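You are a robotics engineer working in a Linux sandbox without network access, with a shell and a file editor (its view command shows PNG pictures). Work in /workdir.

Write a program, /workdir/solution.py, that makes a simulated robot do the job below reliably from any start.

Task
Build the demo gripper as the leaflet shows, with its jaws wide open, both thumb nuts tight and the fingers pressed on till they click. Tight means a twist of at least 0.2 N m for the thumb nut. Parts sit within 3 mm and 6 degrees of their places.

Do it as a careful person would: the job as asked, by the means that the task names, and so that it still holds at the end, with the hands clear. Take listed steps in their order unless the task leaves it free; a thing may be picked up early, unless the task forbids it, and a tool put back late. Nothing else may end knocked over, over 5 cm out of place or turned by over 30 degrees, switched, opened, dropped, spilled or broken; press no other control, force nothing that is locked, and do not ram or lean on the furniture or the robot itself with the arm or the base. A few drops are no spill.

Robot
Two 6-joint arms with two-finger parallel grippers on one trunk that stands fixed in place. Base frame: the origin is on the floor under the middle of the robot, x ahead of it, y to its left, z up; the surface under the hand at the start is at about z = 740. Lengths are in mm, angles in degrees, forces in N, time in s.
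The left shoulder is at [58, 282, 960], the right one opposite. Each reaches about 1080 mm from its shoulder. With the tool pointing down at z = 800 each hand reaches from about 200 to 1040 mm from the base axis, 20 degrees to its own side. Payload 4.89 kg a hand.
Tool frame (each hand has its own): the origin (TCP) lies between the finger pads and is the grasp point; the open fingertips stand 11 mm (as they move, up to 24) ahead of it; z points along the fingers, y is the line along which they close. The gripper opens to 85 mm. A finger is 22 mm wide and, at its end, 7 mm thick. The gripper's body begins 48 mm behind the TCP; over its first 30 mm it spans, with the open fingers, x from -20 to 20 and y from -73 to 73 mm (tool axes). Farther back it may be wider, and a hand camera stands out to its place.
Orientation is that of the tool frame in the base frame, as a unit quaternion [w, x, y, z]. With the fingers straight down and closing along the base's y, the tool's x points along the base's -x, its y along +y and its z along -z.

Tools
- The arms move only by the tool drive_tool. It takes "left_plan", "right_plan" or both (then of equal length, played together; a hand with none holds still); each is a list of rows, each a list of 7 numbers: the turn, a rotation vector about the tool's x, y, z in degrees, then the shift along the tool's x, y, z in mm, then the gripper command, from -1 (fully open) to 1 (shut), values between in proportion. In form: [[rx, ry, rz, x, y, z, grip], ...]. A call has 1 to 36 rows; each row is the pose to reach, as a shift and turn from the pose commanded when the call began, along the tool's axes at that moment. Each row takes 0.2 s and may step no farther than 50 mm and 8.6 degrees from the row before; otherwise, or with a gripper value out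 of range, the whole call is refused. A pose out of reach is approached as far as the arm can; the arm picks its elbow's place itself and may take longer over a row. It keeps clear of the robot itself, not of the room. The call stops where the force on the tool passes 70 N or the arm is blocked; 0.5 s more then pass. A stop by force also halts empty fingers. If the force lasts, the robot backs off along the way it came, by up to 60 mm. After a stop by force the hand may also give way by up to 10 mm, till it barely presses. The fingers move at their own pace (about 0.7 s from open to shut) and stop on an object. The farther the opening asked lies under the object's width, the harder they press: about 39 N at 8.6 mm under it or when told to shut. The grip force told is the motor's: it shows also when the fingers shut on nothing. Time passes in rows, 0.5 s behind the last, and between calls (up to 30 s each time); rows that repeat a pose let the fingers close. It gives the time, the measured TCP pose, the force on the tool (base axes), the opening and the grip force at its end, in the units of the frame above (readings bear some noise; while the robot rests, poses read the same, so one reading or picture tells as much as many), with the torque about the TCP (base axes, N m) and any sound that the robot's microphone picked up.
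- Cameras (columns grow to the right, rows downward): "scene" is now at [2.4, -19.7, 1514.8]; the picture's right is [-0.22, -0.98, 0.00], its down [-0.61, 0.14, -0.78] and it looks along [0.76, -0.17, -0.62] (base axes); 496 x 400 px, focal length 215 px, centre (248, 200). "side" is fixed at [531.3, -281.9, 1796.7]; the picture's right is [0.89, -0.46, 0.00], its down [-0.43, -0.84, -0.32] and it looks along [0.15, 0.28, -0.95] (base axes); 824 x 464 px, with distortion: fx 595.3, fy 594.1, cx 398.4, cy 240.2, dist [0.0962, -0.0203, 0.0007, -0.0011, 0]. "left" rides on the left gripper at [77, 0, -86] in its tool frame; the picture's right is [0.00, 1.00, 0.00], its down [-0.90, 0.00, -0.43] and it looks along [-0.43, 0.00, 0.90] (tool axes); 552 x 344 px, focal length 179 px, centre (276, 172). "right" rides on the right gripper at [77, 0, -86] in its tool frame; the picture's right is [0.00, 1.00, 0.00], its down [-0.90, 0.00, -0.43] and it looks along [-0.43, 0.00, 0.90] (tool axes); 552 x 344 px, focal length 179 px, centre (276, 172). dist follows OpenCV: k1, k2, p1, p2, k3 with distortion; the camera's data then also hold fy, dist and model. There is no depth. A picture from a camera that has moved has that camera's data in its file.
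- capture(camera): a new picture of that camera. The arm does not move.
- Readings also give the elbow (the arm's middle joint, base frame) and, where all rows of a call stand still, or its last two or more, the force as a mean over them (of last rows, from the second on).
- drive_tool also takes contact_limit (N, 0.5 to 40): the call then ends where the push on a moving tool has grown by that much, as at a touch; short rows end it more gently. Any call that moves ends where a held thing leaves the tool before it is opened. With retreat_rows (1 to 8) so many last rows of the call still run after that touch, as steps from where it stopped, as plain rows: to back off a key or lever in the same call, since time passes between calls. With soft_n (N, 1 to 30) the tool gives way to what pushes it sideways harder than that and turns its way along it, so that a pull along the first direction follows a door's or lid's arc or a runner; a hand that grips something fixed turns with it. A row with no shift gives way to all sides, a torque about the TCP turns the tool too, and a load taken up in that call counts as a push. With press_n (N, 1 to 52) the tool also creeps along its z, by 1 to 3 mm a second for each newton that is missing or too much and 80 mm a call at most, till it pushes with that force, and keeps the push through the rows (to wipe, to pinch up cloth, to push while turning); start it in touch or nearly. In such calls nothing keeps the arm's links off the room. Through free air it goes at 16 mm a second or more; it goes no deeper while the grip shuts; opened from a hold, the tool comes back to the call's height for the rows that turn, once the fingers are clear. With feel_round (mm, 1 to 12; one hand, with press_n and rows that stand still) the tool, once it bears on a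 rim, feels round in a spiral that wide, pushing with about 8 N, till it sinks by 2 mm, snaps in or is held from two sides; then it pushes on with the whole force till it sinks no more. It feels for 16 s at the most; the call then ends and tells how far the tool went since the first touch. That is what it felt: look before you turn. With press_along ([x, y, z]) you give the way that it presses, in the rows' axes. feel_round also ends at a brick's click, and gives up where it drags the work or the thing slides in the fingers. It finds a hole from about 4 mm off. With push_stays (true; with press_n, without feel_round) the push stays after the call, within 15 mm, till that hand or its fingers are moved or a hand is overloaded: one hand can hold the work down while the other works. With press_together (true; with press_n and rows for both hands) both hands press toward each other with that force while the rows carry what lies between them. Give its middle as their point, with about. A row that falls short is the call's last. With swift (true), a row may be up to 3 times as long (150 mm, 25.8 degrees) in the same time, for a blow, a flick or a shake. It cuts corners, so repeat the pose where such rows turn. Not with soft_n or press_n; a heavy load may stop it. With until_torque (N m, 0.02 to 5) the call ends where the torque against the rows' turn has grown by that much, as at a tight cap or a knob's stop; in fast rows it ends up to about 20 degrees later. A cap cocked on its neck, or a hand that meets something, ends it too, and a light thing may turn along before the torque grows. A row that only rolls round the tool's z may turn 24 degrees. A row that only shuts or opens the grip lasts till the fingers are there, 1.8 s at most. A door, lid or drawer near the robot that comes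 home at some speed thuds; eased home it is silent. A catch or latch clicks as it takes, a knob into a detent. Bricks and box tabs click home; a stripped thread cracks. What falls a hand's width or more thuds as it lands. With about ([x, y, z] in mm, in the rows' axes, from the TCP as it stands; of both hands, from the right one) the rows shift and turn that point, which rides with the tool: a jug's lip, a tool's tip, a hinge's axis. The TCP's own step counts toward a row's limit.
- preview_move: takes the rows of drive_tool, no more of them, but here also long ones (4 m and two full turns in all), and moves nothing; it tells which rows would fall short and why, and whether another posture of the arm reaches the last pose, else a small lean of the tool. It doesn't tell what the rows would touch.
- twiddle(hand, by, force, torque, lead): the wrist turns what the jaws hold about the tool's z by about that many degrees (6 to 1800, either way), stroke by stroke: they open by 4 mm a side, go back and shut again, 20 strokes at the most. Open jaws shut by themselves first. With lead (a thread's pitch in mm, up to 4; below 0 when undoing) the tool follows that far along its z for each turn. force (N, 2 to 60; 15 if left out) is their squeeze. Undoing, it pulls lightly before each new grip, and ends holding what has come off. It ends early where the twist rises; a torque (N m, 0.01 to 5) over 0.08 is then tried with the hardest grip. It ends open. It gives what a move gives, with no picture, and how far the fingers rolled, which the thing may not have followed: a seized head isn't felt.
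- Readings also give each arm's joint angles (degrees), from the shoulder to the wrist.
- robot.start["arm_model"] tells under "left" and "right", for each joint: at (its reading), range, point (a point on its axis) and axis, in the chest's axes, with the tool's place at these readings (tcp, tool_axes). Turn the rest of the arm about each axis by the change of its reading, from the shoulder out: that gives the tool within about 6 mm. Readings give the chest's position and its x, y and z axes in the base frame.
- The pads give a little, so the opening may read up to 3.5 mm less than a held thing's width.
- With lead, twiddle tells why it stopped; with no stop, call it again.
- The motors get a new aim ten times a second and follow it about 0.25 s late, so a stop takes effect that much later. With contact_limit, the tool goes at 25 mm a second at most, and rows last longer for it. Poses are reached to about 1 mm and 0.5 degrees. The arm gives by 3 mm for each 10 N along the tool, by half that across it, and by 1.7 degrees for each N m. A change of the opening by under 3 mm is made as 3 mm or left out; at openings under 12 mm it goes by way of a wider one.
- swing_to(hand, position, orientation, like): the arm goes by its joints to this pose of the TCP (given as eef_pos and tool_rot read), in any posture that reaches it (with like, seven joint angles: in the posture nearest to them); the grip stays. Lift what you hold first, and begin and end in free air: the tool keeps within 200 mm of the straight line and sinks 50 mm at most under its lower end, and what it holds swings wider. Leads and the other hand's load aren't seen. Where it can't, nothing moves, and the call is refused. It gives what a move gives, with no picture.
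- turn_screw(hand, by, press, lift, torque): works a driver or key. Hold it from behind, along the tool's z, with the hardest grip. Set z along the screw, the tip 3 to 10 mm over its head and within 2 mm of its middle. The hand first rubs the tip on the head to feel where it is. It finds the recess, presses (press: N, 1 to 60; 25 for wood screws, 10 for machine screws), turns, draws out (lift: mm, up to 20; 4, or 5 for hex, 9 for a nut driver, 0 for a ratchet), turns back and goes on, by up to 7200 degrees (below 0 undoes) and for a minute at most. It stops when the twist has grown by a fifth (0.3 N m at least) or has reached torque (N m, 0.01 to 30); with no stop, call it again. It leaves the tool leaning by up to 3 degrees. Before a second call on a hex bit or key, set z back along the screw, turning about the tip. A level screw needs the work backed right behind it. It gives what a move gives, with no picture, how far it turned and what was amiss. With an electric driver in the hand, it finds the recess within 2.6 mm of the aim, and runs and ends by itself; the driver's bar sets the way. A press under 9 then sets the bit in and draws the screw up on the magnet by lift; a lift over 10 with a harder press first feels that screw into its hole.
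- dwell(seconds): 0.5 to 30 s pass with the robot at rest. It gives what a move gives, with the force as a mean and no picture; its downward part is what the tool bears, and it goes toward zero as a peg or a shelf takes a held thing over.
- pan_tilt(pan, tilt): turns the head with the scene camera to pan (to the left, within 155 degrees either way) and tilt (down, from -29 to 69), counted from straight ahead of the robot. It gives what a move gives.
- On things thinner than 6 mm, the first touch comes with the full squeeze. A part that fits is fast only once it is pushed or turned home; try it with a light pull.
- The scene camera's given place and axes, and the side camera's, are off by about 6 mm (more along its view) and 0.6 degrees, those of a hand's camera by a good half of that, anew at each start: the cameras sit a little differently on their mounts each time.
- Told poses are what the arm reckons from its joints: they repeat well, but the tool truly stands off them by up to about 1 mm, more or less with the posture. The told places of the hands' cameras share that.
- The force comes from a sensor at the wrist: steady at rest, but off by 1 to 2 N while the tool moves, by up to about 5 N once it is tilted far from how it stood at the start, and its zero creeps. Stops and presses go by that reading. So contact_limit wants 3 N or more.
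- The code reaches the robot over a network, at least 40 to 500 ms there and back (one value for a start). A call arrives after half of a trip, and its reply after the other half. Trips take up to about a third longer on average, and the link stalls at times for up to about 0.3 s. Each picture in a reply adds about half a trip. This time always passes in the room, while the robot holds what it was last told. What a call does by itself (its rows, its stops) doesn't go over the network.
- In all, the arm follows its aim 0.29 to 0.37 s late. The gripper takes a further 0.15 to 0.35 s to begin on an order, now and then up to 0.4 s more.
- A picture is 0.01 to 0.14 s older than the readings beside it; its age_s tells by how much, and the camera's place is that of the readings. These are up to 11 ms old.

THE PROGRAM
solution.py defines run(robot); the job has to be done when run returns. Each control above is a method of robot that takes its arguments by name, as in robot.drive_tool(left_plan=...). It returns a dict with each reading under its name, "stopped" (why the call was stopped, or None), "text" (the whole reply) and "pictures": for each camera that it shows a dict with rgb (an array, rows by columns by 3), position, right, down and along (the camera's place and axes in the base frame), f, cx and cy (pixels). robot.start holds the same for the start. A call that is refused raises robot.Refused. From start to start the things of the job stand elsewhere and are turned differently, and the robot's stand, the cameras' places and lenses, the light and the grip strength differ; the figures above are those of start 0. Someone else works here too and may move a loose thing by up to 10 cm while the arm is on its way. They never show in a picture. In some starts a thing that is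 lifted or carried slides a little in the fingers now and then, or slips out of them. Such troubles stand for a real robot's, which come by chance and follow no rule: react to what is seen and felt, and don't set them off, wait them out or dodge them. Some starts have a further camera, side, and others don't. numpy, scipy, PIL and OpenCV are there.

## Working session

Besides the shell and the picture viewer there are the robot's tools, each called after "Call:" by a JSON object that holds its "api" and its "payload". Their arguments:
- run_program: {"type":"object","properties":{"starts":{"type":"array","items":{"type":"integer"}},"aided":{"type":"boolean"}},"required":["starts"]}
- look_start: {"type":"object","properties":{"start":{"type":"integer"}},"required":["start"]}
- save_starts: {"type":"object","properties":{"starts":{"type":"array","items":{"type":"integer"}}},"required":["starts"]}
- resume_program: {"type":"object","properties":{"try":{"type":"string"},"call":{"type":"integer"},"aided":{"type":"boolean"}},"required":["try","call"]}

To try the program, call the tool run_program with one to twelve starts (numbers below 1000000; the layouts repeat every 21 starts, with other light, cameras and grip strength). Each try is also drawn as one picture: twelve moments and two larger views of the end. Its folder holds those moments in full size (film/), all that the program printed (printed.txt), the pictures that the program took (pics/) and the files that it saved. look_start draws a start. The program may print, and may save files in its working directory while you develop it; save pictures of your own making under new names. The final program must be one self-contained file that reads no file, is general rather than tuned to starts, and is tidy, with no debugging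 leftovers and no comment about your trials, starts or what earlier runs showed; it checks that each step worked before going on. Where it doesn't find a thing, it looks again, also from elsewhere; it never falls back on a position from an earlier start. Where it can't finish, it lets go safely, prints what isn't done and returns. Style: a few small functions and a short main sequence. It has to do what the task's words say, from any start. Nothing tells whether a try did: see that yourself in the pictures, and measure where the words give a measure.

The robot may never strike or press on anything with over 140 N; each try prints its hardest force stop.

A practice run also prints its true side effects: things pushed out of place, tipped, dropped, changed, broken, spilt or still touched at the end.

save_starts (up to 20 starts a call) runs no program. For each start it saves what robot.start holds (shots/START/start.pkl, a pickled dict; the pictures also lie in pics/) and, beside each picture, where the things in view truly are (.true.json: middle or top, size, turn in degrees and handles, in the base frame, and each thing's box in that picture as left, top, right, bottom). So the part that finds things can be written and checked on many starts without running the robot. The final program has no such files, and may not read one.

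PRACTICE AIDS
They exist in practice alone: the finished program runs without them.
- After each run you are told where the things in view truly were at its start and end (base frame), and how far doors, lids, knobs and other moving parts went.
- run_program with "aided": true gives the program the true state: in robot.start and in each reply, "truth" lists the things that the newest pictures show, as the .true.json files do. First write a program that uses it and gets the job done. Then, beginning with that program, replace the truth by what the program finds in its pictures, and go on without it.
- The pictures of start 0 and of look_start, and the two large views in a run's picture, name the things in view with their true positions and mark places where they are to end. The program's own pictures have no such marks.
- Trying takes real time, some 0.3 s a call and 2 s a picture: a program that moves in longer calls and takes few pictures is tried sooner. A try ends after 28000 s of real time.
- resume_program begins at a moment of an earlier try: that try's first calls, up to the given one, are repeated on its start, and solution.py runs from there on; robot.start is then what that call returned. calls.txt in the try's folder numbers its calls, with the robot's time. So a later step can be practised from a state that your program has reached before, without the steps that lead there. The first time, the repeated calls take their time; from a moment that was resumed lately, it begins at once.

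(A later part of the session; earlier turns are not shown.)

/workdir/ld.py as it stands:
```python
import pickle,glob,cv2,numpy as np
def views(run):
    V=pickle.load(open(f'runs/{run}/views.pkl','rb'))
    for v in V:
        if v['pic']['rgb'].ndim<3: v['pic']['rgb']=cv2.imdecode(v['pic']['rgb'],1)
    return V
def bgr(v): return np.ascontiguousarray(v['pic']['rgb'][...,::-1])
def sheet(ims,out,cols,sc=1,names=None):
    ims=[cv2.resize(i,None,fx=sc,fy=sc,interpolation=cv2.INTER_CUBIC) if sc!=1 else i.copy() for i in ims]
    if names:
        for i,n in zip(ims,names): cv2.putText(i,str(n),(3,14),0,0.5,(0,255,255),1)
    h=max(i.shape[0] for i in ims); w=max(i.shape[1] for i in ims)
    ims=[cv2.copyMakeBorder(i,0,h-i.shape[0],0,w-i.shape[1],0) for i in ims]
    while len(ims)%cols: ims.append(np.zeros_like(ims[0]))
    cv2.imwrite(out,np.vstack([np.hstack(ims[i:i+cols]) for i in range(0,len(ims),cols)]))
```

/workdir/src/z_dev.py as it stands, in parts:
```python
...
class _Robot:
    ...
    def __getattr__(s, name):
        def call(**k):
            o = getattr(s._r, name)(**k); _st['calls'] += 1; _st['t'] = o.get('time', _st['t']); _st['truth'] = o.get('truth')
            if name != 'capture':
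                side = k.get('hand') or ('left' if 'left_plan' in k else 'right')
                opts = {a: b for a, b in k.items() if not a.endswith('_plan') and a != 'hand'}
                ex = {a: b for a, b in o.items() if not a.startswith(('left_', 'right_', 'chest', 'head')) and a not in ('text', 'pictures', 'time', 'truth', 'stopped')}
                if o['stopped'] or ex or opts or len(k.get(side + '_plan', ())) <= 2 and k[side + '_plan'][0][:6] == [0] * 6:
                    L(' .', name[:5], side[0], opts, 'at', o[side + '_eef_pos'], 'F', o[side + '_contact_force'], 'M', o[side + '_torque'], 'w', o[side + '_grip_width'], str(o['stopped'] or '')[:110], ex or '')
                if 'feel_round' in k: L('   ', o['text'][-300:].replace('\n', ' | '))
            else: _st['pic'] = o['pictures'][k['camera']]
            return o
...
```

```bash
cd /workdir && wc -l src/*; cut -c1-260 runs/011_start11/log.txt | sed -n 1,125p
```

```text
  252 src/a_geo.py
  151 src/b_vis.py
  237 src/c_find.py
  117 src/d_hand.py
  233 src/e_bench.py
  371 src/f_job.py
   80 src/z_dev.py
 1441 total
   0.0 #0   survey . (body, bush, pinion, rack, cover, nut, finger)
   3.4 #1      . drive r {} at [520.2, -560.1, 1000.4] F [0.5, 0.3, 0.3] M [-0.05, 0.08, -0.01] w 85.3  {"right joints allow a turn about the tool's z of": [200.0, -140.0]}
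   7.5 #2      . drive l {} at [759.6, 400.6, 930.0] F [-0.2, 1.1, 0.3] M [-0.18, -0.01, 0.02] w 85.3  {"left joints allow a turn about the tool's z of": [70.0, -270.0]}
   7.5 #3     look view0 l [760.0 400.8 931.1] r[127.1 127.4  -0.2] 
   7.5 #3     mount_from_pads
   7.5 #3       -> ([76.8 -0.2 -91.3] r[-20.  -20.   88.4], 0.66)  
   7.5 #3     note
   7.5 #3       -> (., (<cover [844.3 364.0 740.0] r[  0.    0.  119.7] q0.81>, <nut [783.5 161.7 740.0] r[0. 0. 0.] q0.49>, <pinion [803.6 220.0 740.0] r[ 0.   0.  13.8] q0.42>, <bush [733.3 348.8 740.0] r[0. 0. 0.] q0.47>))  
  12.0 #4      . drive l {} at [759.0, 219.8, 928.5] F [-0.6, 1.0, -1.1] M [-0.17, -0.03, 0.0] w 85.3  {"left joints allow a turn about the tool's z of": [90.0, -260.0]}
  12.0 #5     look view1 l [759.5 220.3 929.8] r[127.1 127.4  -0.2] 
  12.0 #5     note
  12.0 #5       -> (., (<cover [844.6 365.0 740.3] r[  0.    0.  119.5] q0.59>, <bush [732.4 353.5 740.0] r[0. 0. 0.] q0.71>, <rack [651.0 304.8 740.3] r[  0.   0. -79.] q0.58>, <rack [627.7 175.4 740.2] r[  0.    0.  -12.4] q0.48>, <nut [783.5 160.8 740.0] r[
  17.5 #6      . drive l {} at [759.2, 39.2, 927.9] F [-0.3, 0.6, -0.3] M [-0.11, 0.0, 0.0] w 85.3  {"left joints allow a turn about the tool's z of": [100.0, -240.0]}
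  17.5 #7     look view2 l [759.8 39.9 929.2] r[-127.3 -127.    -0.1] 
  17.5 #7     note
  17.5 #7       refit_body . view2
  17.5 #7         -> True <body [725.5 33.6 741.0] r[  0.    0.  151.2] q0.71> 
  17.5 #7       -> (., (<finger [597.2 97.2 740.2] r[  0.    0.  138.1] q0.57>, <finger [913.8 110.8 740.0] r[ -0.   -0.  -98.2] q0.60>, <rack [627.5 176.2 740.5] r[  0.    0.  -13.1] q0.58>, <nut [783.2 162.0 740.2] r[0. 0. 0.] q0.67>, <nut [692.5 -194.9 740.
  23.1 #8      . drive l {} at [519.7, 560.1, 999.2] F [0.0, 0.5, -0.4] M [-0.08, 0.0, 0.01] w 85.3  {"left joints allow a turn about the tool's z of": [140.0, -200.0]}
  27.3 #9      . drive r {} at [760.1, -398.8, 929.4] F [0.1, -0.6, 0.1] M [0.06, 0.02, -0.02] w 85.3  {"right joints allow a turn about the tool's z of": [270.0, -70.0]}
  27.3 #10    look view3 r [759.5 -398.6 927.6] r[-127.4  126.9   -0.1] 
  27.3 #10    mount_from_pads
  27.3 #10      -> ([80.8 0.1 -94.1] r[-20.  -20.   88.3], 0.74)  
  27.3 #10    note
  27.3 #10      -> (., (<nut [691.3 -201.2 740.0] r[0. 0. 0.] q0.67>))  
  30.6 #11     . drive r {} at [760.3, -220.1, 931.3] F [0.4, -0.2, -0.3] M [0.04, 0.06, -0.02] w 85.3  {"right joints allow a turn about the tool's z of": [260.0, -90.0]}
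  30.6 #12    look view4 r [759.9 -220.1 929.5] r[ 127.3 -126.9   -0. ] 
  30.6 #12    note
  30.6 #12      -> (., (<nut [691.8 -199.0 740.1] r[0. 0. 0.] q0.64>))  
  33.7 #13     . drive r {} at [760.8, -40.1, 932.4] F [0.2, -0.1, -0.4] M [0.01, 0.02, -0.01] w 85.3  {"right joints allow a turn about the tool's z of": [240.0, -100.0]}
  33.7 #14    look view5 r [760.7 -39.9 930.3] r[ 127.3 -126.9   -0.1] 
  33.7 #14    note
  33.7 #14      refit_body . view5
  33.7 #14        -> True <body [724.8 30.4 739.4] r[  0.    0.  151.2] q0.56> 
  33.7 #14      -> (., (<nut [692.0 -197.9 740.0] r[0. 0. 0.] q0.68>, <rack [627.3 171.4 740.0] r[  0.    0.  -12.3] q0.29>, <nut [781.8 157.3 740.0] r[0. 0. 0.] q0.58>, <pinion [800.2 214.4 739.9] r[ 0.   0.  19.3] q0.29>))  
  33.7 #14  calibrate . right
  40.9 #15     . drive r {} at [725.6, 30.9, 895.4] F [0.1, -0.1, 0.2] M [0.02, 0.01, 0.0] w 85.3  {"right joints allow a turn about the tool's z of": [80.0, -260.0]}
  40.9 #16    look view6 r [725.4 29.8 893.9] r[ 97.6 151.2   0.3] 
  45.2 #17     . drive r {} at [725.8, 30.9, 894.9] F [0.7, 0.0, -0.1] M [0.0, 0.1, -0.01] w 85.3  {"right joints allow a turn about the tool's z of": [170.0, -170.0]}
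  45.2 #18    look view7 r [725.6 30.5 892.8] r[  38.1 -175.8   -0.2] 
  49.5 #19     . drive r {} at [724.5, 31.0, 895.6] F [0.9, 0.0, -0.1] M [-0.01, 0.12, -0.01] w 85.3  {"right joints allow a turn about the tool's z of": [260.0, -80.0]}
  49.5 #20    look view8 r [724.1 30.9 893.7] r[151.4 -97.3  -0. ] 
  49.5 #20    mount_from_views
  49.5 #20      -> ([81.1 0.5 -93.9] r[-20.1 -20.3  88.4], [724.8 31.5 739.0] r[  0.    0.1 151.2], 0.63)  
  49.5 #20    ->  [0.5 -0.7 -8.7] r[-0.3 -0.1 -0. ] 
  49.5 #20  calibrate . left
  55.1 #21     . drive r {} at [518.3, -559.6, 1002.1] F [0.5, -0.1, -0.2] M [0.01, 0.09, -0.02] w 85.3  {"right joints allow a turn about the tool's z of": [200.0, -140.0]}
  59.8 #22     . drive l {} at [723.1, 30.4, 889.4] F [-0.5, 1.4, -0.2] M [-0.21, -0.03, -0.01] w 85.3  {"left joints allow a turn about the tool's z of": [80.0, -260.0]}
  59.8 #23    look view9 l [723.8 31.0 890.4] r[-147.4 -102.6    0.1] 
  64.1 #24     . drive l {} at [725.1, 31.4, 892.7] F [-0.8, 1.0, -1.2] M [-0.15, -0.08, 0.01] w 85.3  {"left joints allow a turn about the tool's z of": [170.0, -170.0]}
  64.1 #25    look view10 l [725.2 31.9 893.6] r[ 31.5 177.2  -0.2] 
  68.4 #26     . drive l {} at [725.0, 31.3, 891.6] F [0.1, 0.0, -0.6] M [-0.03, 0.03, 0.01] w 85.3  {"left joints allow a turn about the tool's z of": [260.0, -80.0]}
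  68.4 #27    look view11 l [725.2 31.4 892.8] r[-102.7  147.8   -0.2] 
  68.4 #27    mount_from_views
  68.4 #27      -> ([77.4 -0.1 -90.7] r[-20.3 -20.3  88.4], [725.4 32.4 740.7] r[ -0.1   0.1 151.1], 0.67)  
  68.4 #27    ->  [-0.1 1.3 -4.3] r[-0.4 -0.   0.1] 
  68.4 #27  install . bush
  68.4 #27    locate . bush
  72.6 #28       . drive l {} at [731.8, 353.4, 860.5] F [0.2, 0.3, -0.4] M [-0.07, 0.02, 0.02] w 85.3  {"left joints allow a turn about the tool's z of": [170.0, -170.0]}
  72.6 #29      look view12 l [732.0 353.7 861.8] r[ -9.3 179.7  -0.1] 
  72.6 #29      note
  72.6 #29        -> (., (<cover [845.5 363.9 740.4] r[  0.    0.  119.5] q0.77>, <bush [733.2 352.3 740.0] r[0. 0. 0.] q0.70>, <rack [628.0 174.9 741.1] r[  0.    0.  -13.1] q0.59>, <rack [651.8 303.7 740.5] r[  0.    0.  -79.3] q0.69>, <nut [784.0 159.3 740.
  72.6 #29      -> <bush [733.2 352.3 740.0] r[0. 0. 0.] q0.70>  
  72.6 #29    next_move
  72.6 #29      -> Move(left <bush [733.2 352.3 740.0] r[0. 0. 0.] q0.70> w12 lean 0/0 twist -6/6 G[-0.0 0.0 27.4] r[  0. 180.   0.] -> [725.4 32.5 787.7] r[ -0.1  -0.1 -13.9] True)  
  72.6 #29    pick . Move(left <bush [733.2 352.3 740.0] r[0. 0. 0.] q0.70> w12 lean 0/0 twist -6/6 G[-0.0 0.0 27.4] r[  0. 180.   0.] -> [725.4 32.5 787.7] r[ -0.1  -0.1 -13.9] True)
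  77.6 #30       . drive l {} at [732.7, 351.8, 811.1] F [-0.1, 1.5, 0.2] M [-0.22, 0.02, 0.01] w 25.5  {"left joints allow a turn about the tool's z of": [170.0, -180.0]}
  77.6 #31      look view13 l [733.0 352.1 811.9] r[ -0.  180.   -0.1] 
  77.6 #31      prefit [-0.5 -0.4 -0.0] r[0. 0. 0.] 0.64
  78.8 #32       . drive l {} at [732.5, 351.8, 811.1] F [-0.2, 1.2, 0.1] M [-0.18, 0.03, 0.03] w 25.5  {"left joints allow a turn about the tool's z of": [170.0, -180.0]}
  81.3 #33       . drive l {'contact_limit': 8} at [732.8, 352.0, 766.9] F [-0.2, 0.7, -0.5] M [-0.1, 0.0, 0.02] w 25.5  {"left joints allow a turn about the tool's z of": [170.0, -180.0]}
  83.1 #34       . drive l {} at [732.8, 351.9, 766.9] F [-0.3, 0.8, -0.3] M [-0.11, -0.03, 0.04] w 11.6  {"left joints allow a turn about the tool's z of": [170.0, -180.0]}
  83.1 #34    mount . left bush
  87.5 #35       . drive l {} at [723.2, 32.2, 858.8] F [0.2, 0.7, -0.1] M [-0.13, 0.06, 0.0] w 11.6  {"left joints allow a turn about the tool's z of": [180.0, -170.0]}
  87.5 #36      look view14 l [723.5 32.8 860.0] r[ 21.7 178.7  -0.3] TRUE bush [722.0, 32.0, 838.0] y34.0 t0
  87.5 #36      refit_load left view14
  87.5 #36        ->  [2.9 -0.0 -4.1] r[ 0.  -0.7  0. ] q0.56 
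  87.5 #36      refit_body . view14
  87.5 #36        -> True <body [725.3 32.5 741.5] r[ -0.1   0.1 151.2] q0.63> 
  87.5 #36      inward_of . bush view14
  87.5 #36        -> 0  
  88.9 #37       . drive l {} at [723.1, 33.2, 837.3] F [0.7, 1.0, -0.7] M [-0.17, 0.12, 0.02] w 11.6  {"left joints allow a turn about the tool's z of": [180.0, -170.0]}
  88.9 #38      look view15 l [723.6 33.7 838.5] r[ -21.6 -178.2    0.6] TRUE bush [722.0, 33.0, 817.0] y34.0 t1
  88.9 #38      refit_load left view15
  88.9 #38        ->  [5.4 -0.1 -7.5] r[ 0.  -1.5 -0. ] q0.54 
  88.9 #38      refit_body . view15
  88.9 #38        -> True <body [725.3 32.4 741.2] r[ -0.1   0.1 151.1] q0.66> 
  90.2 #39       . drive l {} at [720.1, 32.8, 836.5] F [-0.1, 0.9, -0.3] M [-0.12, 0.0, 0.01] w 11.6  {"left joints allow a turn about the tool's z of": [180.0, -160.0]}
  90.2 #39      lower . left [721.0 33.8 823.2] r[ -21.6 -177.2   -0.1] 5
  93.2 #40         . drive l {'contact_limit': 6} at [721.7, 33.1, 825.9] F [-0.1, 0.4, 0.7] M [-0.11, -0.04, 0.02] w 11.6 stopped in row 11 (left hand): the force on the tool changed by as much as was asked; the commanded pose now l {"left joints allow a turn
  93.2 #40        -> True [-1.0 0.0 -3.8] r[ 0.1 -0.2  0. ] 
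  94.5 #41       . drive l {} at [720.6, 32.8, 825.5] F [-0.4, 0.7, 0.1] M [-0.1, -0.04, 0.02] w 20.0  {"left joints allow a turn about the tool's z of": [180.0, -170.0]}
  95.5 #42       . drive l {} at [720.9, 33.1, 855.9] F [0.3, 0.9, -0.6] M [-0.11, 0.05, 0.01] w 20.0  {"left joints allow a turn about the tool's z of": [180.0, -170.0]}
  95.5 #42      confirm . left <bush [0.0 0.0 47.0] r[   0.   -0. -165.] q1.00>
  95.5 #43        look view16 l [721.1 33.5 856.9] r[ -21.5 -177.1    0.3] TRUE bush [712.0, 35.0, 794.0] y96.0 t108
  95.5 #43        refit_body . view16
  95.5 #43          -> True <body [725.3 32.5 741.2] r[ -0.1   0.1 151.2] q0.59> 
  95.5 #43        measure
  95.5 #43          -> ([0.3 -1.3 47.1] r[  -0.1    0.4 -165. ], 0.39)  
  95.5 #43  install . pinion
  95.5 #43    locate . pinion
  99.9 #44       . drive l {} at [804.5, 220.0, 859.0] F [-0.6, 0.5, -0.7] M [-0.08, -0.1, 0.01] w 85.3  {"left joints allow a turn about the tool's z of": [170.0, -170.0]}
  99.9 #45      look view17 l [804.8 220.3 860.0] r[  8.4 179.5  -0. ] TRUE bush [712.0, 35.0, 794.0] y96.0 t108
  99.9 #45      note
  99.9 #45        refit_body . view17
  99.9 #45          -> True <body [725.3 32.6 741.1] r[ -0.1   0.1 151. ] q0.58> 
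  99.9 #45        -> (., (<cover [845.0 364.2 740.1] r[  0.    0.  119.7] q0.70>, <nut [783.7 159.9 740.2] r[0. 0. 0.] q0.72>, <pinion [802.8 221.7 740.1] r[ 0.   0.  19.8] q0.70>))  
  99.9 #45      -> <pinion [802.8 221.7 740.1] r[ 0.   0.  19.8] q0.70>  
  99.9 #45    next_move
  99.9 #45      -> Move(left <pinion [802.8 221.7 740.1] r[ 0.   0.  19.8] q0.70> w27.3 lean 0/0 twist 10/36 G[-0.0 0.0 25.8] r[ 23.5 178.5  -0. ] -> [725.2 32.7 790.1] r[-0.1 -0.  31. ] True)  
  99.9 #45    pick . Move(left <pinion [802.8 221.7 740.1] r[ 0.   0.  19.8] q0.70> w27.3 lean 0/0 twist 10/36 G[-0.0 0.0 25.8] r[ 23.5 178.5  -0. ] -> [725.2 32.7 790.1] r[-0.1 -0.  31. ] True)
 105.5 #46       . drive l {} at [802.2, 221.0, 809.8] F [0.1, 0.4, -0.4] M [-0.07, 0.0, 0.01] w 41.5  {"left joints allow a turn about the tool's z of": [180.0, -160.0]}
 105.5 #47      look view18 l [802.2 221.5 810.9] r[   7.6 -179.6   -0.6] TRUE bush [712.0, 35.0, 794.0] y96.0 t108
 105.5 #47      prefit [0.1 0.3 0.2] r[ 0.   0.  -0.4] 0.79
 106.7 #48       . drive l {} at [802.9, 221.3, 810.4] F [0.2, 1.0, -0.6] M [-0.15, 0.05, 0.02] w 41.5  {"left joints allow a turn about the tool's z of": [180.0, -160.0]}
 109.4 #49       . drive l {'contact_limit': 8} at [803.2, 221.2, 765.4] F [0.0, 0.6, -0.3] M [-0.11, 0.01, 0.04] w 41.5  {"left joints allow a turn about the tool's z of": [180.0, -160.0]}
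 110.9 #50       . drive l {} at [803.2, 221.2, 765.3] F [-0.1, 0.2, 0.1] M [-0.04, -0.01, 0.03] w 27.3  {"left joints allow a turn about the tool's z of": [180.0, -160.0]}
 110.9 #50    mount . left pinion
 114.9 #51       . drive l {} at [724.6, 33.1, 856.8] F [0.1, 1.4, -0.2] M [-0.21, 0.04, 0.02] w 27.3  {"left joints allow a turn about the tool's z of": [210.0, -140.0]}
 114.9 #52      look view19 l [724.8 33.2 857.9] r[-24.5 178.2  -0.3] TRUE bush [712.0, 35.0, 794.0] y96.0 t108 pinion [723.0, 32.0, 836.0] y-30.0 t0
 114.9 #52      refit_load left view19
 114.9 #52        ->  [-1.0 0.4 -0.0] r[-0.2 -0.3 -0.9] q0.54 
 114.9 #52      refit_body . view19
 114.9 #52        -> True <body [725.2 32.4 740.8] r[ -0.1   0.1 151.2] q0.64> 
 114.9 #52      inward_of . pinion view19
```

```bash
cd /workdir && sed -i "s/not a.startswith(('left_', 'right_', 'chest', 'head'))/not a.startswith(('left', 'right', 'chest', 'head'))/" src/z_dev.py && grep -v ' \. drive . {} .*"[lr].* joints allow[^}]*}$' runs/011_start11/log.txt | sed 's/{"[lr].* joints allow[^]]*]//' | grep -v 'note$\|refit_body\|refit_load\|next_move$\|pick \.\|measure$' | cut -c1-230 | sed -n 68,260p
```

```text
 109.4 #49       . drive l {'contact_limit': 8} at [803.2, 221.2, 765.4] F [0.0, 0.6, -0.3] M [-0.11, 0.01, 0.04] w 41.5  }
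 110.9 #50    mount . left pinion
 114.9 #52      look view19 l [724.8 33.2 857.9] r[-24.5 178.2  -0.3] TRUE bush [712.0, 35.0, 794.0] y96.0 t108 pinion [723.0, 32.0, 836.0] y-30.0 t0
 114.9 #52        ->  [-1.0 0.4 -0.0] r[-0.2 -0.3 -0.9] q0.54 
 114.9 #52        -> True <body [725.2 32.4 740.8] r[ -0.1   0.1 151.2] q0.64> 
 114.9 #52      inward_of . pinion view19
 114.9 #52        -> 0  
 116.9 #54      look view20 l [726.1 33.1 832.0] r[  26.9 -177.5    0.3] TRUE bush [712.0, 35.0, 794.0] y96.0 t108 pinion [724.0, 32.0, 811.0] y-28.0 t1
 116.9 #54        ->  [-1.0 0.2 -0.0] r[-0.1  0.2 -1.6] q0.53 
 116.9 #54        -> True <body [725.2 32.4 741.1] r[ -0.1   0.1 151.1] q0.68> 
 118.2 #55      lower . left [726.0 32.9 815.9] r[-27.7 177.7  -0. ] 4
 119.8 #56         . drive l {'contact_limit': 6} at [726.2, 32.1, 827.2] F [-0.4, 1.0, 0.9] M [-0.15, -0.04, 0.01] w 27.3 stopped in row 5 (left hand): the force on the tool changed by as much as was asked; the commanded pose now
 121.4 #57         . drive l {'contact_limit': 6} at [725.6, 32.0, 827.2] F [-0.8, 0.9, 0.4] M [-0.13, -0.07, 0.01] w 27.3 stopped in row 5 (left hand): the force on the tool changed by as much as was asked; the commanded pose now
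 132.6 #58         . drive l {'press_n': 8, 'feel_round': 3} at [725.8, 34.4, 815.6] F [0.3, 0.1, 0.9] M [-0.05, 0.0, 0.0] w 27.3 stopped in row 6 (left hand): it sank and bears again, or is held from two sides; the commanded pose
 132.6 #58             went since the first touch: [-0.1, 2.3, -11.2] | chest position: [-0.1, 0.1, 959.9] | chest axes: [[1.0, 0.0, 0.0], [0.0, 1.0, 0.0], [0.0, 0.0, 1.0]] | head pan, tilt: [11.4, 41.9] | stopped in row 6 (left h
 132.6 #58        -> True [-0.6 1.9 -0.8] r[-0.   0.1  0. ] 
 134.9 #60      confirm . left <pinion [-0.0 0.0 49.0] r[  -0.    0. -120.] q1.00>
 134.9 #61        look view21 l [726.5 34.9 856.0] r[-27.7 177.7  -0.1] TRUE bush [703.0, 36.0, 792.0] y84.0 t122
 134.9 #61          -> True <body [725.3 32.4 741.1] r[ -0.1   0.1 151.1] q0.63> 
 134.9 #61          -> ([-0.7 0.9 49.0] r[  -0.1    0.1 -117.8], 0.78)  
 134.9 #61  install . first rack
 134.9 #61    locate . rack
 139.2 #63      look view22 l [649.6 277.8 874.0] r[  1.3 179.9  -0.3] TRUE bush [703.0, 36.0, 792.0] y84.0 t122
 139.2 #63          -> True <body [726.8 29.1 739.2] r[ -0.1   0.1 150.7] q0.57> 
 139.2 #63        -> (., (<finger [599.2 94.2 739.2] r[  0.    0.  138.7] q0.58>, <rack [652.0 303.8 740.2] r[  0.    0.  -78.8] q0.59>, <rack [628.7 174.2 740.2] r[  0.    0.  -12.8] q0.58>))  
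 139.2 #63      -> <rack [652.0 303.8 740.2] r[  0.    0.  -78.8] q0.59>  
 139.2 #63      -> Move(left <rack [652.0 303.8 740.2] r[  0.    0.  -78.8] q0.59> w12 lean 0/0 twist 9/-98 G[-0.0 -0.0 43.4] r[-127.3  127.3    0. ] -> [769.6 5.2 784.3] r[ -0.1   0.1 150.7] True)  
 144.4 #65      look view23 l [652.0 304.3 829.0] r[  17.6 -179.1   -0.2] TRUE bush [703.0, 36.0, 792.0] y84.0 t122
 144.4 #65      prefit [-0.1 -0.1 0.4] r[ 0.   0.  -0.3] 0.77
 148.3 #67       . drive l {'contact_limit': 8} at [651.5, 303.0, 782.8] F [0.1, 0.4, 0.1] M [-0.06, 0.05, 0.01] w 26.1  }
 150.1 #68    mount . left first rack
 156.2 #70      look view24 l [770.3 5.2 874.8] r[155.   91.2  -0.1] TRUE bush [703.0, 36.0, 792.0] y84.0 t122 rack [751.0, 23.0, 849.0] y151.0 t0 rack [650.0, 162.0, 759.0] y-13.0 t0
 156.2 #70        ->  [0.0 0.1 0.5] r[ 1.1  0.  -0. ] q0.66 
 156.2 #70        -> True <body [725.7 32.4 740.8] r[ -0.1   0.1 151. ] q0.67> 
 156.2 #70      inward_of . first rack view24
 156.2 #70          -> ([-0.1 -0.1 48.8] r[  -0.     0.  -122.6], 0.55)  
 156.2 #70        -> 0  
 158.6 #72      look view25 l [767.9 7.9 850.2] r[-154.8  -91.1   -1.5] TRUE bush [703.0, 36.0, 792.0] y84.0 t122 rack [749.0, 26.0, 825.0] y151.0 t1 rack [650.0, 162.0, 759.0] y-13.0 t0
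 158.6 #72        ->  [0.0 0.1 0.8] r[ 1.2  0.1 -0.1] q0.68 
 158.6 #72        -> True <body [725.8 32.5 741.0] r[ -0.1   0.1 151. ] q0.64> 
 160.0 #73      lower . left [768.3 8.0 828.8] r[-154.6  -91.1   -1.6] 2.50
 161.9 #74         . drive l {'contact_limit': 6} at [768.0, 7.5, 841.5] F [-0.4, 0.9, -2.1] M [-0.14, -0.01, 0.02] w 11.9 stopped in row 6 (left hand): the force on the tool changed by as much as was asked; the commanded pose now
 164.9 #75         . drive l {'contact_limit': 6} at [767.8, 8.0, 827.1] F [-0.3, 0.3, -0.4] M [-0.11, 0.01, 0.04] w 11.9  }
 164.9 #75        -> True [0.3 -0.4 0.6] r[-0.1 -0.2  0.1] 
 167.2 #77      confirm . left <rack [-49.2 -0.0 45.0] r[0. 0. 0.] q1.00>
 167.2 #78        look view26 l [768.0 8.2 856.7] r[-154.9  -91.2   -1.4] TRUE bush [703.0, 36.0, 792.0] y84.0 t122
 167.2 #78          -> True <body [725.6 32.4 740.9] r[ -0.1   0.1 151.2] q0.62> 
 167.2 #78          -> ([-48.8 0.2 44.4] r[ 0.  -0.5 -0.4], 0.67)  
 167.2 #78  install . second rack
 167.2 #78    locate . rack
 172.3 #80      look view27 l [651.9 161.7 873.9] r[ 18.3 178.9  -0.1] TRUE bush [703.0, 36.0, 792.0] y84.0 t122
 172.3 #80        -> (., (<finger [599.1 95.6 739.7] r[  0.    0.  135.6] q0.46>, <rack [628.6 174.7 740.4] r[  0.    0.  -13.2] q0.60>, <nut [784.9 160.2 740.0] r[0. 0. 0.] q0.72>))  
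 172.3 #80      -> <rack [628.6 174.7 740.4] r[  0.    0.  -13.2] q0.60>  
 172.3 #80      -> Move(left <rack [628.6 174.7 740.4] r[  0.    0.  -13.2] q0.60> w12 lean 0/0 twist -2/-9 G[-0.0 0.0 43.4] r[  0. 180.   0.] -> [682.4 56.2 785.8] r[ -0.1  -0.1 -28.8] True)  
 175.3 #82      look view28 l [628.3 174.8 829.1] r[ -20.2 -178.6   -0.5] TRUE bush [703.0, 36.0, 792.0] y84.0 t122
 175.3 #82      prefit [-0.3 0.4 0.5] r[0.  0.  0.7] 0.7
 179.0 #84       . drive l {'contact_limit': 8} at [628.0, 174.9, 783.7] F [-0.1, 0.4, -0.3] M [-0.06, 0.01, 0.01] w 25.5  }
 180.6 #85    mount . left second rack
 184.1 #87      look view29 l [681.5 56.3 878.4] r[ 44.7 174.   -0.1] TRUE bush [703.0, 36.0, 792.0] y84.0 t122 rack [749.0, 27.0, 802.0] y151.0 t0 rack [699.0, 37.0, 852.0] y-29.0 t1
 184.1 #87        ->  [0.0 -0.1 -0.3] r[-0.2 -0.3  0.4] q0.69 
 184.1 #87        -> True <body [725.4 32.7 741.0] r[ -0.1   0.1 151. ] q0.66> 
 184.1 #87      inward_of . second rack view29
 184.1 #87          -> ([0.0 0.0 49.0] r[  -0.    0. -130.], 0.00)  
 184.1 #87        -> 0  
 186.5 #89      look view30 l [682.8 56.4 850.7] r[ -45.4 -173.8   -0.3] TRUE bush [703.0, 36.0, 792.0] y84.0 t122 rack [749.0, 27.0, 802.0] y151.0 t0 rack [700.0, 38.0, 824.0] y-29.0 t0
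 186.5 #89        ->  [-0.1 0.1 -0.2] r[0.1 0.  0.1] q0.68 
 186.5 #89        -> True <body [725.4 32.5 740.8] r[ -0.1   0.1 151.1] q0.66> 
 187.8 #90      lower . left [682.3 56.5 829.3] r[ 45.2 174.1  -0.3] 2.50
 191.2 #91         . drive l {'contact_limit': 6} at [682.2, 55.7, 827.7] F [0.4, 1.3, 2.2] M [-0.13, 0.02, 0.04] w 11.9  }
 191.2 #91        -> True [-0.2 -0.1 0.7] r[ 0.   0.1 -0. ] 
 193.5 #93      confirm . left <rack [49.2 -0.0 45.0] r[  0.  -0. 180.] q1.00>
 193.5 #94        look view31 l [682.5 56.4 859.5] r[ 45.2 174.2  -0.4] TRUE bush [704.0, 41.0, 792.0] y84.0 t122
 193.5 #94          -> True <body [725.4 32.5 740.8] r[ -0.1   0.1 151. ] q0.66> 
 193.5 #94          -> ([49.8 0.1 46.3] r[ -0.4   0.3 179.3], 0.62)  
 193.5 #94  install . cover
 193.5 #94    locate . cover
 198.7 #96      look view32 l [843.8 365.5 864.0] r[ -9.6 179.7  -0.4] TRUE bush [704.0, 41.0, 792.0] y84.0 t122
 198.7 #96        -> (., (<cover [844.1 363.5 740.6] r[  0.    0.  119.6] q0.77>, <nut [782.9 165.1 739.9] r[0. 0. 0.] q0.32>))  
 198.7 #96      -> <cover [844.1 363.5 740.6] r[  0.    0.  119.6] q0.77>  
 198.7 #96      -> Move(left <cover [844.1 363.5 740.6] r[  0.    0.  119.6] q0.77> w22 lean 0/0 twist -66/-9 G[-0.0 0.0 31.1] r[180.   0.   0.] -> [725.3 32.6 800.8] r[ -0.1   0.1 151. ] True)  
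 206.0 #98      look view33 l [844.8 363.7 816.6] r[ 90.6 155.4  -0.1] TRUE bush [704.0, 41.0, 792.0] y84.0 t122
 206.0 #98      prefit [0.1 0.0 -0.0] r[ 0.   0.  -0.1] 0.82
 209.9 #100      . drive l {'contact_limit': 8} at [843.2, 362.7, 771.1] F [-0.3, 0.7, -0.7] M [-0.1, -0.03, 0.02] w 36.0  }
 211.5 #101   mount . left cover
 214.3 #102     !! SETBACK the cover slipped out of the left hand
 214.3 #102 empty_hands .
 216.6 #104 check_body .
 220.3 #106   look view34 l [725.8 32.2 896.4] r[ -31.4 -177.1   -0.2] TRUE bush [704.0, 41.0, 792.0] y84.0 t122
 220.3 #106       -> True <body [725.7 32.3 740.9] r[ -0.1   0.1 151. ] q0.64> 
 220.3 #106     -> (., (<cover [820.3 303.2 739.8] r[  0.    0.  124.3] q0.81>, <nut [784.2 160.6 739.9] r[0. 0. 0.] q0.76>, <nut [692.6 -197.7 740.0] r[0. 0. 0.] q0.69>))  
 220.3 #106 install . cover
 220.3 #106   locate . cover
 224.7 #108     look view35 l [820.1 303.1 864.8] r[ -1.7 179.9  -0.6] TRUE bush [704.0, 41.0, 792.0] y84.0 t122
 224.7 #108       -> (., (<cover [819.2 302.2 740.5] r[  0.    0.  123.8] q0.79>, <finger [914.5 107.1 739.8] r[ -0.   -0.  -97.9] q0.33>, <nut [783.3 159.6 740.0] r[0. 0. 0.] q0.73>))  
 224.7 #108     examine . left <cover [819.2 302.2 740.5] r[  0.    0.  123.8] q0.79>
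 229.5 #110       look view36 l [819.6 302.4 865.2] r[-125.6 -128.6   -0.3] TRUE bush [704.0, 41.0, 792.0] y84.0 t122
 233.8 #112       look view37 l [818.9 301.8 864.8] r[   2.  -180.    -0.2] TRUE bush [704.0, 41.0, 792.0] y84.0 t122
 238.2 #114       look view38 l [819.4 302.3 865.7] r[ 128.3 -126.    -0. ] TRUE bush [704.0, 41.0, 792.0] y84.0 t122
 238.2 #114       -> True  
 238.2 #114     -> <cover [818.8 302.3 741.5] r[  0.   0. 124.] q0.83>  (3.5s)
 238.2 #114     -> Move(left <cover [818.8 302.3 741.5] r[  0.   0. 124.] q0.83> w22 lean 0/0 twist -57/-9 G[-0.0 0.0 31.1] r[180.   0.   0.] -> [725.6 32.5 800.9] r[ -0.1   0.1 151. ] True)  
 247.5 #116     look view39 l [818.9 302.5 817.5] r[ 84.3 159.    0.1] TRUE bush [704.0, 41.0, 792.0] y84.0 t122
 247.5 #116     prefit [-0.0 0.0 -0.4] r[0.  0.  0.1] 0.81
 251.4 #118      . drive l {'contact_limit': 8} at [818.4, 302.0, 771.0] F [-0.4, 1.0, 0.0] M [-0.13, -0.05, 0.01] w 36.5  }
 252.9 #119   mount . left cover
 257.3 #121     look view40 l [726.3 32.3 867.2] r[ 44.7 174.2  -0.4] TRUE bush [704.0, 41.0, 792.0] y84.0 t122 cover [726.0, 32.0, 845.0] y-29.0 t0
 257.3 #121       ->  [-0.1 0.0 -0.2] r[ 0.2  0.2 -0.2] q0.71 
 257.3 #121       -> True <body [725.4 32.2 740.0] r[ -0.1   0.1 151.1] q0.69> 
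 257.3 #121     inward_of . cover view40
 257.3 #121       -> 0  
 258.8 #123     look view41 l [725.4 32.0 860.8] r[ -44.7 -174.3   -0.3] TRUE bush [704.0, 41.0, 792.0] y84.0 t122 cover [725.0, 32.0, 839.0] y-29.0 t0
 258.8 #123       ->  [-0.0 0.0 -0.2] r[ 0.2  0.2 -0.2] q0.71 
 258.8 #123       -> True <body [725.2 32.2 740.1] r[ -0.1   0.1 151.1] q0.73> 
 260.3 #124     lower . left [725.2 32.3 831.4] r[ -44.6 -174.3   -0.3] 4
 264.6 #125        . drive l {'contact_limit': 6} at [725.0, 31.8, 830.9] F [0.4, 0.0, 3.2] M [-0.06, 0.1, 0.03] w 22.0  }
 264.6 #125       -> True [-0.1 -0.0 -0.5] r[0.1 0.  0.1] 
 267.4 #127     confirm . left <cover [0.0 -0.0 60.0] r[ 0.  0. -0.] q1.00>
 267.4 #128       look view42 l [725.3 32.2 858.6] r[ -44.6 -174.3   -0.2] TRUE bush [704.0, 42.0, 792.0] y86.0 t124
 267.4 #128         -> True <body [725.4 32.2 740.6] r[ -0.1   0.1 151.4] q0.64> 
 267.4 #128         -> ([-0.4 0.1 59.6] r[ 0.4 -0.   0.1], 0.73)  
 267.4 #128 install . first thumb nut
 267.4 #128   locate . nut
 272.1 #130     look view43 l [783.6 160.0 862.0] r[ -14.7 -179.2    0.4] TRUE bush [704.0, 42.0, 792.0] y86.0 t124
 272.1 #130         -> True <body [725.1 31.3 740.4] r[ -0.1   0.1 151.2] q0.66> 
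 272.1 #130       -> (., (<finger [915.4 108.5 740.0] r[ -0.  -0. -98.] q0.39>, <nut [783.9 160.2 740.0] r[0. 0. 0.] q0.72>))  
 272.1 #130     -> <nut [783.9 160.2 740.0] r[0. 0. 0.] q0.72>  
 272.1 #130     -> Move(left <nut [783.9 160.2 740.0] r[0. 0. 0.] q0.72> w25 lean 0/0 twist -5/39 G[-0.0 0.0 31.0] r[ 23.5 178.5  -0. ] -> [707.2 -1.1 805.5] r[-0.1 -0.  31.2] True)  
 275.6 #132     look view44 l [783.4 160.1 816.0] r[ 23.9 178.3  -0.1] TRUE bush [704.0, 42.0, 792.0] y86.0 t124
 275.6 #132     prefit [-0.3 0.2 0.0] r[0. 0. 0.] 0.75
 279.3 #134      . drive l {'contact_limit': 8} at [783.5, 160.4, 770.0] F [0.2, 0.5, -0.8] M [-0.06, 0.02, 0.03] w 39.1  }
 280.9 #135   mount . left first thumb nut
 283.0 #136     !! SETBACK the nut slipped out of the left hand
 283.0 #136 empty_hands .
 285.3 #138 check_body .
 288.8 #140   look view45 l [725.1 31.6 896.8] r[ 31.2 177.1  -0. ] TRUE bush [704.0, 42.0, 792.0] y86.0 t124 nut [830.0, 235.0, 748.0] y135.0 t180
 288.8 #140       -> True <body [725.2 32.0 740.6] r[ -0.1   0.1 151.3] q0.69> 
 288.8 #140     -> (., (<nut [693.2 -203.6 755.1] r[-53.7 171.8   0. ] q0.71>, <nut [831.6 235.5 754.9] r[120.6 133.6  -0. ] q0.68>))  
 288.8 #140 install . first thumb nut
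 288.8 #140   locate . nut
 298.3 #143     look view46 r [693.2 -203.0 862.1] r[  11.3 -179.6    0.1] TRUE bush [704.0, 42.0, 792.0] y86.0 t124 nut [830.0, 235.0, 748.0] y135.0 t180
 298.3 #143         -> True <body [725.9 32.8 737.0] r[ -0.1   0.1 151.6] q0.55> 
 298.3 #143       -> (., (<nut [693.6 -197.5 755.0] r[145.6 105.8  -0. ] q0.76>))  
 298.3 #143     examine . right <nut [693.6 -197.5 755.0] r[145.6 105.8  -0. ] q0.76>
 303.3 #145       look view47 r [693.0 -198.7 861.9] r[117.9 136.   -0. ] TRUE bush [704.0, 42.0, 792.0] y86.0 t124 nut [830.0, 235.0, 748.0] y135.0 t180
 307.7 #147       look view48 r [693.6 -197.0 862.4] r[-12.3 179.5  -0.1] TRUE bush [704.0, 42.0, 792.0] y86.0 t124 nut [830.0, 235.0, 748.0] y135.0 t180
 312.1 #149       look view49 r [693.3 -196.7 862.0] r[ 135.4 -118.4    0.1] TRUE bush [704.0, 42.0, 792.0] y86.0 t124 nut [830.0, 235.0, 748.0] y135.0 t180
 312.1 #149       -> True  
 312.1 #149     -> <nut [691.7 -197.5 739.7] r[0. 0. 0.] q0.65>  (3.5s)
 312.1 #149     -> Move(right <nut [691.7 -197.5 739.7] r[0. 0. 0.] q0.65> w25 lean 0/0 twist 7/-6 G[-0.0 -0.0 31.0] r[-23.5 178.5   0. ] -> [708.2 0.3 802.1] r[-0.1 -0.1  1.6] True)  
 319.7 #151     look view50 r [692.4 -197.8 815.9] r[-23.5 178.4  -0.1] TRUE bush [704.0, 42.0, 792.0] y86.0 t124 nut [830.0, 235.0, 748.0] y135.0 t180
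 319.7 #151     prefit [-0.1 -0.2 -0.3] r[0. 0. 0.] 0.65
 323.6 #153      . drive r {'contact_limit': 8} at [691.4, -197.6, 772.4] F [0.5, 0.1, 0.8] M [-0.03, 0.08, 0.01] w 38.9  }
 325.4 #154   mount . right first thumb nut
 329.2 #156     look view51 r [708.5 -0.1 862.6] r[  26.1 -177.8    0.2] TRUE bush [704.0, 42.0, 792.0] y86.0 t124 nut [830.0, 235.0, 748.0] y135.0 t180 nut [708.0, 0.0, 840.0] y100.0 t1
 329.2 #156       ->  [1.8 0.3 -3.8] r[-0.7  2.5 -0. ] q0.65 
 329.2 #156       -> True <body [725.4 31.8 737.3] r[ -0.1   0.1 151.3] q0.57> 
 329.2 #156     inward_of . first thumb nut view51
 329.2 #156       -> 0  
 330.6 #158     look view52 r [704.4 -0.6 858.1] r[-25.7 175.4   0.5] TRUE bush [704.0, 42.0, 792.0] y86.0 t124 nut [830.0, 235.0, 748.0] y135.0 t180 nut [705.0, 0.0, 835.0] y100.0 t3
 330.6 #158       ->  [1.7 0.3 -3.8] r[-0.7  2.3 -0. ] q0.62 
 330.6 #158       -> True <body [725.5 31.8 737.8] r[ -0.1   0.1 151.1] q0.58> 
 332.1 #159     lower . right [704.4 -1.3 837.5] r[-24.9 175.9   0.5] 8
 334.9 #160        . drive r {'contact_limit': 6} at [705.4, -0.8, 842.9] F [3.1, 1.0, 1.2] M [-0.03, -0.01, 0.02] w 24.9 stopped in row 11 (right hand): the force on the tool changed by as much as was asked; the commanded pose no
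 334.9 #160       -> True [-1.3 0.0 -3.5] r[-0.  -0.   0.5] 
 337.7 #162     confirm . right <nut [0.0 37.1 70.0] r[0. 0. 0.] q1.00>
 337.7 #163       look view53 r [704.4 -1.3 856.2] r[-24.9 175.8   0.5] TRUE bush [703.0, 42.0, 792.0] y86.0 t125 nut [830.0, 235.0, 748.0] y135.0 t180
 337.7 #163         -> True <body [725.3 31.7 737.5] r[ -0.1   0.1 150.8] q0.59> 
 337.7 #163         -> ([0.1 37.3 70.8] r[-0.2  0.   0. ], 0.60)  
 337.7 #163 tighten . first thumb nut
 342.7 #165   look view54 r [706.3 -0.4 861.2] r[  90.5 -155.5    0.4] TRUE bush [703.0, 42.0, 792.0] y86.0 t125 nut [830.0, 235.0, 748.0] y135.0 t180
 342.7 #165     -> True <body [725.3 32.6 737.1] r[ -0.1   0.1 150.4] q0.58> 
 346.5 #167    . drive r {'contact_limit': 8} at [706.4, 0.2, 840.9] F [0.4, 0.2, 0.6] M [-0.04, 0.07, 0.02] w 32.8  }
 413.4 #168    . twidd r {'by': 1800, 'force': 15, 'torque': 0.3, 'lead': 1.0} at [707.2, -0.8, 838.4] F [0.6, 0.1, 0.3] M [-0.03, 0.11, 0.01] w 38.0  {'fingers rolled': 1090.0, 'strokes': 7}
 478.1 #169    . twidd r {'by': 1800, 'force': 15, 'torque': 0.3, 'lead': 1.0} at [706.9, -0.6, 836.0] F [0.6, 0.4, -0.1] M [-0.07, 0.11, 0.0] w 37.7  {'fingers rolled': 900.0, 'strokes': 6}
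 543.8 #170    . twidd r {'by': 1800, 'force': 15, 'torque': 0.3, 'lead': 1.0} at [706.4, 0.0, 836.6] F [0.7, -0.2, 0.1] M [0.01, 0.12, 0.0] w 37.7  {'fingers rolled': 469.0, 'strokes': 7}
 609.4 #171    . twidd r {'by': 1800, 'force': 15, 'torque': 0.3, 'lead': 1.0} at [706.5, -0.4, 836.7] F [0.3, -0.2, 1.3] M [0.0, 0.05, 0.0] w 37.7  {'fingers rolled': 478.0, 'strokes': 7}
 675.0 #172    . twidd r {'by': 1800, 'force': 15, 'torque': 0.3, 'lead': 1.0} at [706.5, -1.3, 836.3] F [0.4, -0.5, 1.7] M [-0.01, 0.1, 0.0] w 37.7  {'fingers rolled': 508.0, 'strokes': 7}
 681.3 #174   confirm . right <nut [0.0 37.1 65.0] r[0. 0. 0.] q1.00>
 681.3 #175     look view55 r [705.8 0.2 855.4] r[-90.3 155.5  -0.3] TRUE bush [703.0, 44.0, 792.0] y87.0 t122 nut [830.0, 235.0, 748.0] y135.0 t180
 681.3 #175       -> True <body [724.7 32.6 737.3] r[ -0.1   0.1 150.4] q0.60> 
 681.3 #175       -> ([-0.1 37.5 64.1] r[ 0.1  0.  -0. ], 0.51)  
 685.4 #177    . drive r {'contact_limit': 8} at [705.8, 1.1, 835.3] F [0.6, 0.2, 0.0] M [-0.04, 0.11, -0.01] w 33.6  }
 692.1 #179    . drive r {'until_torque': 0.3} at [706.6, 0.0, 835.6] F [0.5, -0.3, 0.6] M [0.02, 0.08, -0.05] w 24.9 stopped in row 16 (right hand): the torque grew by the amount asked; the commanded pose is now the measured on ,
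 694.5 #181   confirm . right <nut [0.0 37.1 65.0] r[0. 0. 0.] q1.00>
 694.5 #182     look view56 r [706.4 0.0 856.1] r[-71.8 165.   -0.2] TRUE bush [703.0, 44.0, 792.0] y87.0 t122 nut [830.0, 235.0, 748.0] y135.0 t180
 694.5 #182       -> True <body [724.7 32.5 737.4] r[ -0.1   0.1 150.7] q0.53> 
 694.5 #182       -> ([-0.4 37.6 64.3] r[-0.  0. -0.], 0.58)  
 694.5 #182 install . second thumb nut
 694.5 #182   locate . nut
 704.3 #185     look view57 l [832.3 235.8 861.3] r[  -5.4 -179.7   -0.1] TRUE bush [703.0, 44.0, 792.0] y87.0 t122 nut [830.0, 235.0, 748.0] y135.0 t180
 704.3 #185       -> (., (<nut [831.8 235.1 755.1] r[157.   88.1  -0. ] q0.79>))  
 704.3 #185     examine . left <nut [831.8 235.1 755.1] r[157.   88.1  -0. ] q0.79>
 709.1 #187       look view58 l [831.5 235.3 863.4] r[131.6 122.7   0.3] TRUE bush [703.0, 44.0, 792.0] y87.0 t122 nut [830.0, 235.0, 748.0] y135.0 t180
```

```bash
cd /workdir && cat > lg.sh <<'E'
#!/bin/bash
grep -v ' \. drive . {} .*"[lr].* joints allow[^}]*}$' runs/$1/log.txt | sed 's/{"[lr].* joints allow[^]]*]//; s/stopped in row \([0-9]*\) ([a-z]* hand): the force on the tool changed.*/TOUCH\1/; s/  */ /g' | grep -v 'note$\|refit_body\|refit_load\|next_move$\|pick \.\|measure$\|inward_of'
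E
chmod +x lg.sh; ./lg.sh 011_start11 | sed 's/TRUE bush \[[^t]*t[0-9]*//' | cut -c1-220 | sed -n 256,300p
cat > sv.py <<'E'
import sys
from ld import *
V=views(sys.argv[1]); idx=[int(a) for a in sys.argv[2].split(',')]; crop=len(sys.argv)>3
ims=[bgr(V[i]) for i in idx]
if crop: ims=[i[40:260,146:406] for i in ims]
sheet(ims,'v/s.png',3 if crop else 2,2 if crop else 1.3,idx)
E
python3 sv.py 011_start11 14,15,16,19,51,52 c
```

```text
 717.8 #191 look view60 l [832.2 235.0 862.9] r[ 123.2 -131. 0.2]  nut [830.0, 235.0, 748.0] y135.0 t180
 717.8 #191 -> True 
 717.8 #191 -> <nut [831.2 235.2 756.2] r[-19.7 178.9 0. ] q0.74> 
 717.8 #191 -> Move(left <nut [831.2 235.2 756.2] r[-19.7 178.9 0. ] q0.74> w25 lean 0/0 twist 1/9 G[0.0 0.0 -11.0] r[ 0. 0. 15.] -> [800.0 240.0 755.0] r[-31.3 177.3 0. ] False) 
 726.0 #193 look view61 l [830.7 235.6 812.5] r[ -3.7 -179.8 0. ]  nut [830.0, 235.0, 748.0] y135.0 t180
 726.0 #193 prefit [0.6 0.2 -0.0] r[-0. 0. -0.] 0.79
 730.0 #195 . drive l {'contact_limit': 8} at [830.3, 234.7, 765.2] F [-0.6, 0.8, 0.3] M [-0.07, -0.09, 0.02] w 38.9 }
 731.8 #196 set_down . left [800.0 240.0 755.0] r[-31.3 177.3 0. ]
 733.4 #197 !! SETBACK the nut slipped out of the left hand
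 733.4 #197 empty_hands .
 735.6 #199 check_body .
 739.8 #201 look view62 l [724.4 32.6 893.1] r[ -31.4 -177.1 0.5]  nut [835.0, 279.0, 747.0] y141.0 t180
 739.8 #201 -> True <body [724.8 32.1 740.2] r[ -0.1 0.1 150.4] q0.71> 
 739.8 #201 -> (., (<nut [837.3 281.4 755.0] r[-145.6 105.8 0. ] q0.73>)) 
 739.8 #201 install . second thumb nut
 739.8 #201 locate . nut
 743.6 #203 look view63 l [838.3 282.0 864.1] r[ -0.6 -180. -0.2]  nut [835.0, 279.0, 747.0] y141.0 t180
 743.6 #203 -> (., (<finger [914.2 107.5 739.7] r[ -0. -0. -98.4] q0.40>, <nut [835.8 280.1 755.1] r[120.6 133.7 -0. ] q0.79>)) 
 743.6 #203 examine . left <nut [835.8 280.1 755.1] r[120.6 133.7 -0. ] q0.79>
 748.4 #205 look view64 l [836.6 279.6 862.4] r[-127.8 -126.7 -0.2]  nut [835.0, 279.0, 747.0] y141.0 t180
 752.8 #207 look view65 l [835.3 280.3 862.7] r[ -1. -180. -0.1]  nut [835.0, 279.0, 747.0] y141.0 t180
 757.2 #209 look view66 l [835.4 279.1 862.7] r[-127. 127.4 -0. ]  nut [835.0, 279.0, 747.0] y141.0 t180
 757.2 #209 -> True 
 757.2 #209 -> <nut [835.3 279.9 756.2] r[129.7 124.8 -0. ] q0.73> 
 757.2 #209 -> Move(left <nut [835.3 279.9 756.2] r[129.7 124.8 -0. ] q0.73> w25 lean 45/45 twist -126/5 G[-10.2 -10.2 -7.3] r[-17.7 42.6 42.6] -> [812.5 299.3 752.4] r[-38.7 82.9 -31.3] False) 
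 771.4 #212 look view67 l [801.8 249.2 795.5] r[-142.6 -55.9 -59. ]  nut [835.0, 279.0, 747.0] y141.0 t180
 771.4 #212 prefit [-0.1 -0.3 -0.1] r[0. 0. 0.1] 0.79
 775.4 #214 . drive l {'contact_limit': 8} at [823.8, 269.1, 763.8] F [-2.6, -2.1, -0.7] M [0.29, -0.43, 0.12] w 39.7 }
 777.2 #215 set_down . left [812.5 299.3 752.4] r[-38.7 82.9 -31.3]
 787.5 #218 look view68 l [805.1 299.3 789.8] r[ -6. 134.9 2.1]  nut [822.0, 300.0, 774.0] y-85.0 t90 nut [706.0, 0.0, 812.0] y65.0 t0
 787.5 #218 -> [0.2 0.3 5.5] r[-3. 3. -0.] q0.78 
 790.6 #220 . drive l {'contact_limit': 5} at [798.1, 297.6, 766.1] F [-1.7, -2.1, 1.8] M [-0.04, -0.51, 0.09] w 24.9 }
 794.1 #222 locate . nut
 797.3 #224 look view69 l [819.7 300.1 867.7] r[ 2. -179.9 0. ]  nut [818.0, 294.0, 752.0] y-84.0 t90
 797.3 #224 -> (., (<finger [914.7 106.8 739.8] r[ -0. -0. -98.9] q0.32>, <nut [811.5 293.0 752.3] r[100.1 49.3 105.7] q0.77>)) 
 797.3 #224 examine . left <nut [811.5 293.0 752.3] r[100.1 49.3 105.7] q0.77>
 801.9 #226 look view70 l [820.0 294.7 867.1] r[-126.2 -128.2 -0.2]  nut [818.0, 294.0, 752.0] y-84.0 t90
 806.3 #228 look view71 l [818.6 293.7 867.8] r[ 0.6 -179.9 -0. ]  nut [818.0, 294.0, 752.0] y-84.0 t90
 810.7 #230 look view72 l [818.7 293.5 866.6] r[ 127.7 -126.6 0.1]  nut [818.0, 294.0, 752.0] y-84.0 t90
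 810.7 #230 -> True 
 810.7 #230 -> <nut [811.4 293.4 752.6] r[100.3 47.6 104.6] q0.75> 
 810.7 #230 -> Move(left <nut [811.4 293.4 752.6] r[100.3 47.6 104.6] q0.75> w25 lean 0/0 twist 5/-34 G[14.8 14.8 10.0] r[ 100.8 41.8 -100.8] -> [793.9 284.3 752.4] r[99.6 8.7 76.6] False) 
 818.5 #232 look view73 l [821.1 295.4 818.1] r[ -9.1 179.6 0.1]  nut [818.0, 294.0, 752.0] y-84.0 t90
 818.5 #232 prefit [-0.2 -0.0 -0.5] r[ 1. 1. -0.] 0.73
 822.4 #234 . drive l {'contact_limit': 8} at [820.4, 293.9, 773.1] F [-0.5, 0.5, 0.0] M [-0.05, -0.09, 0.03] w 38.9 }
```

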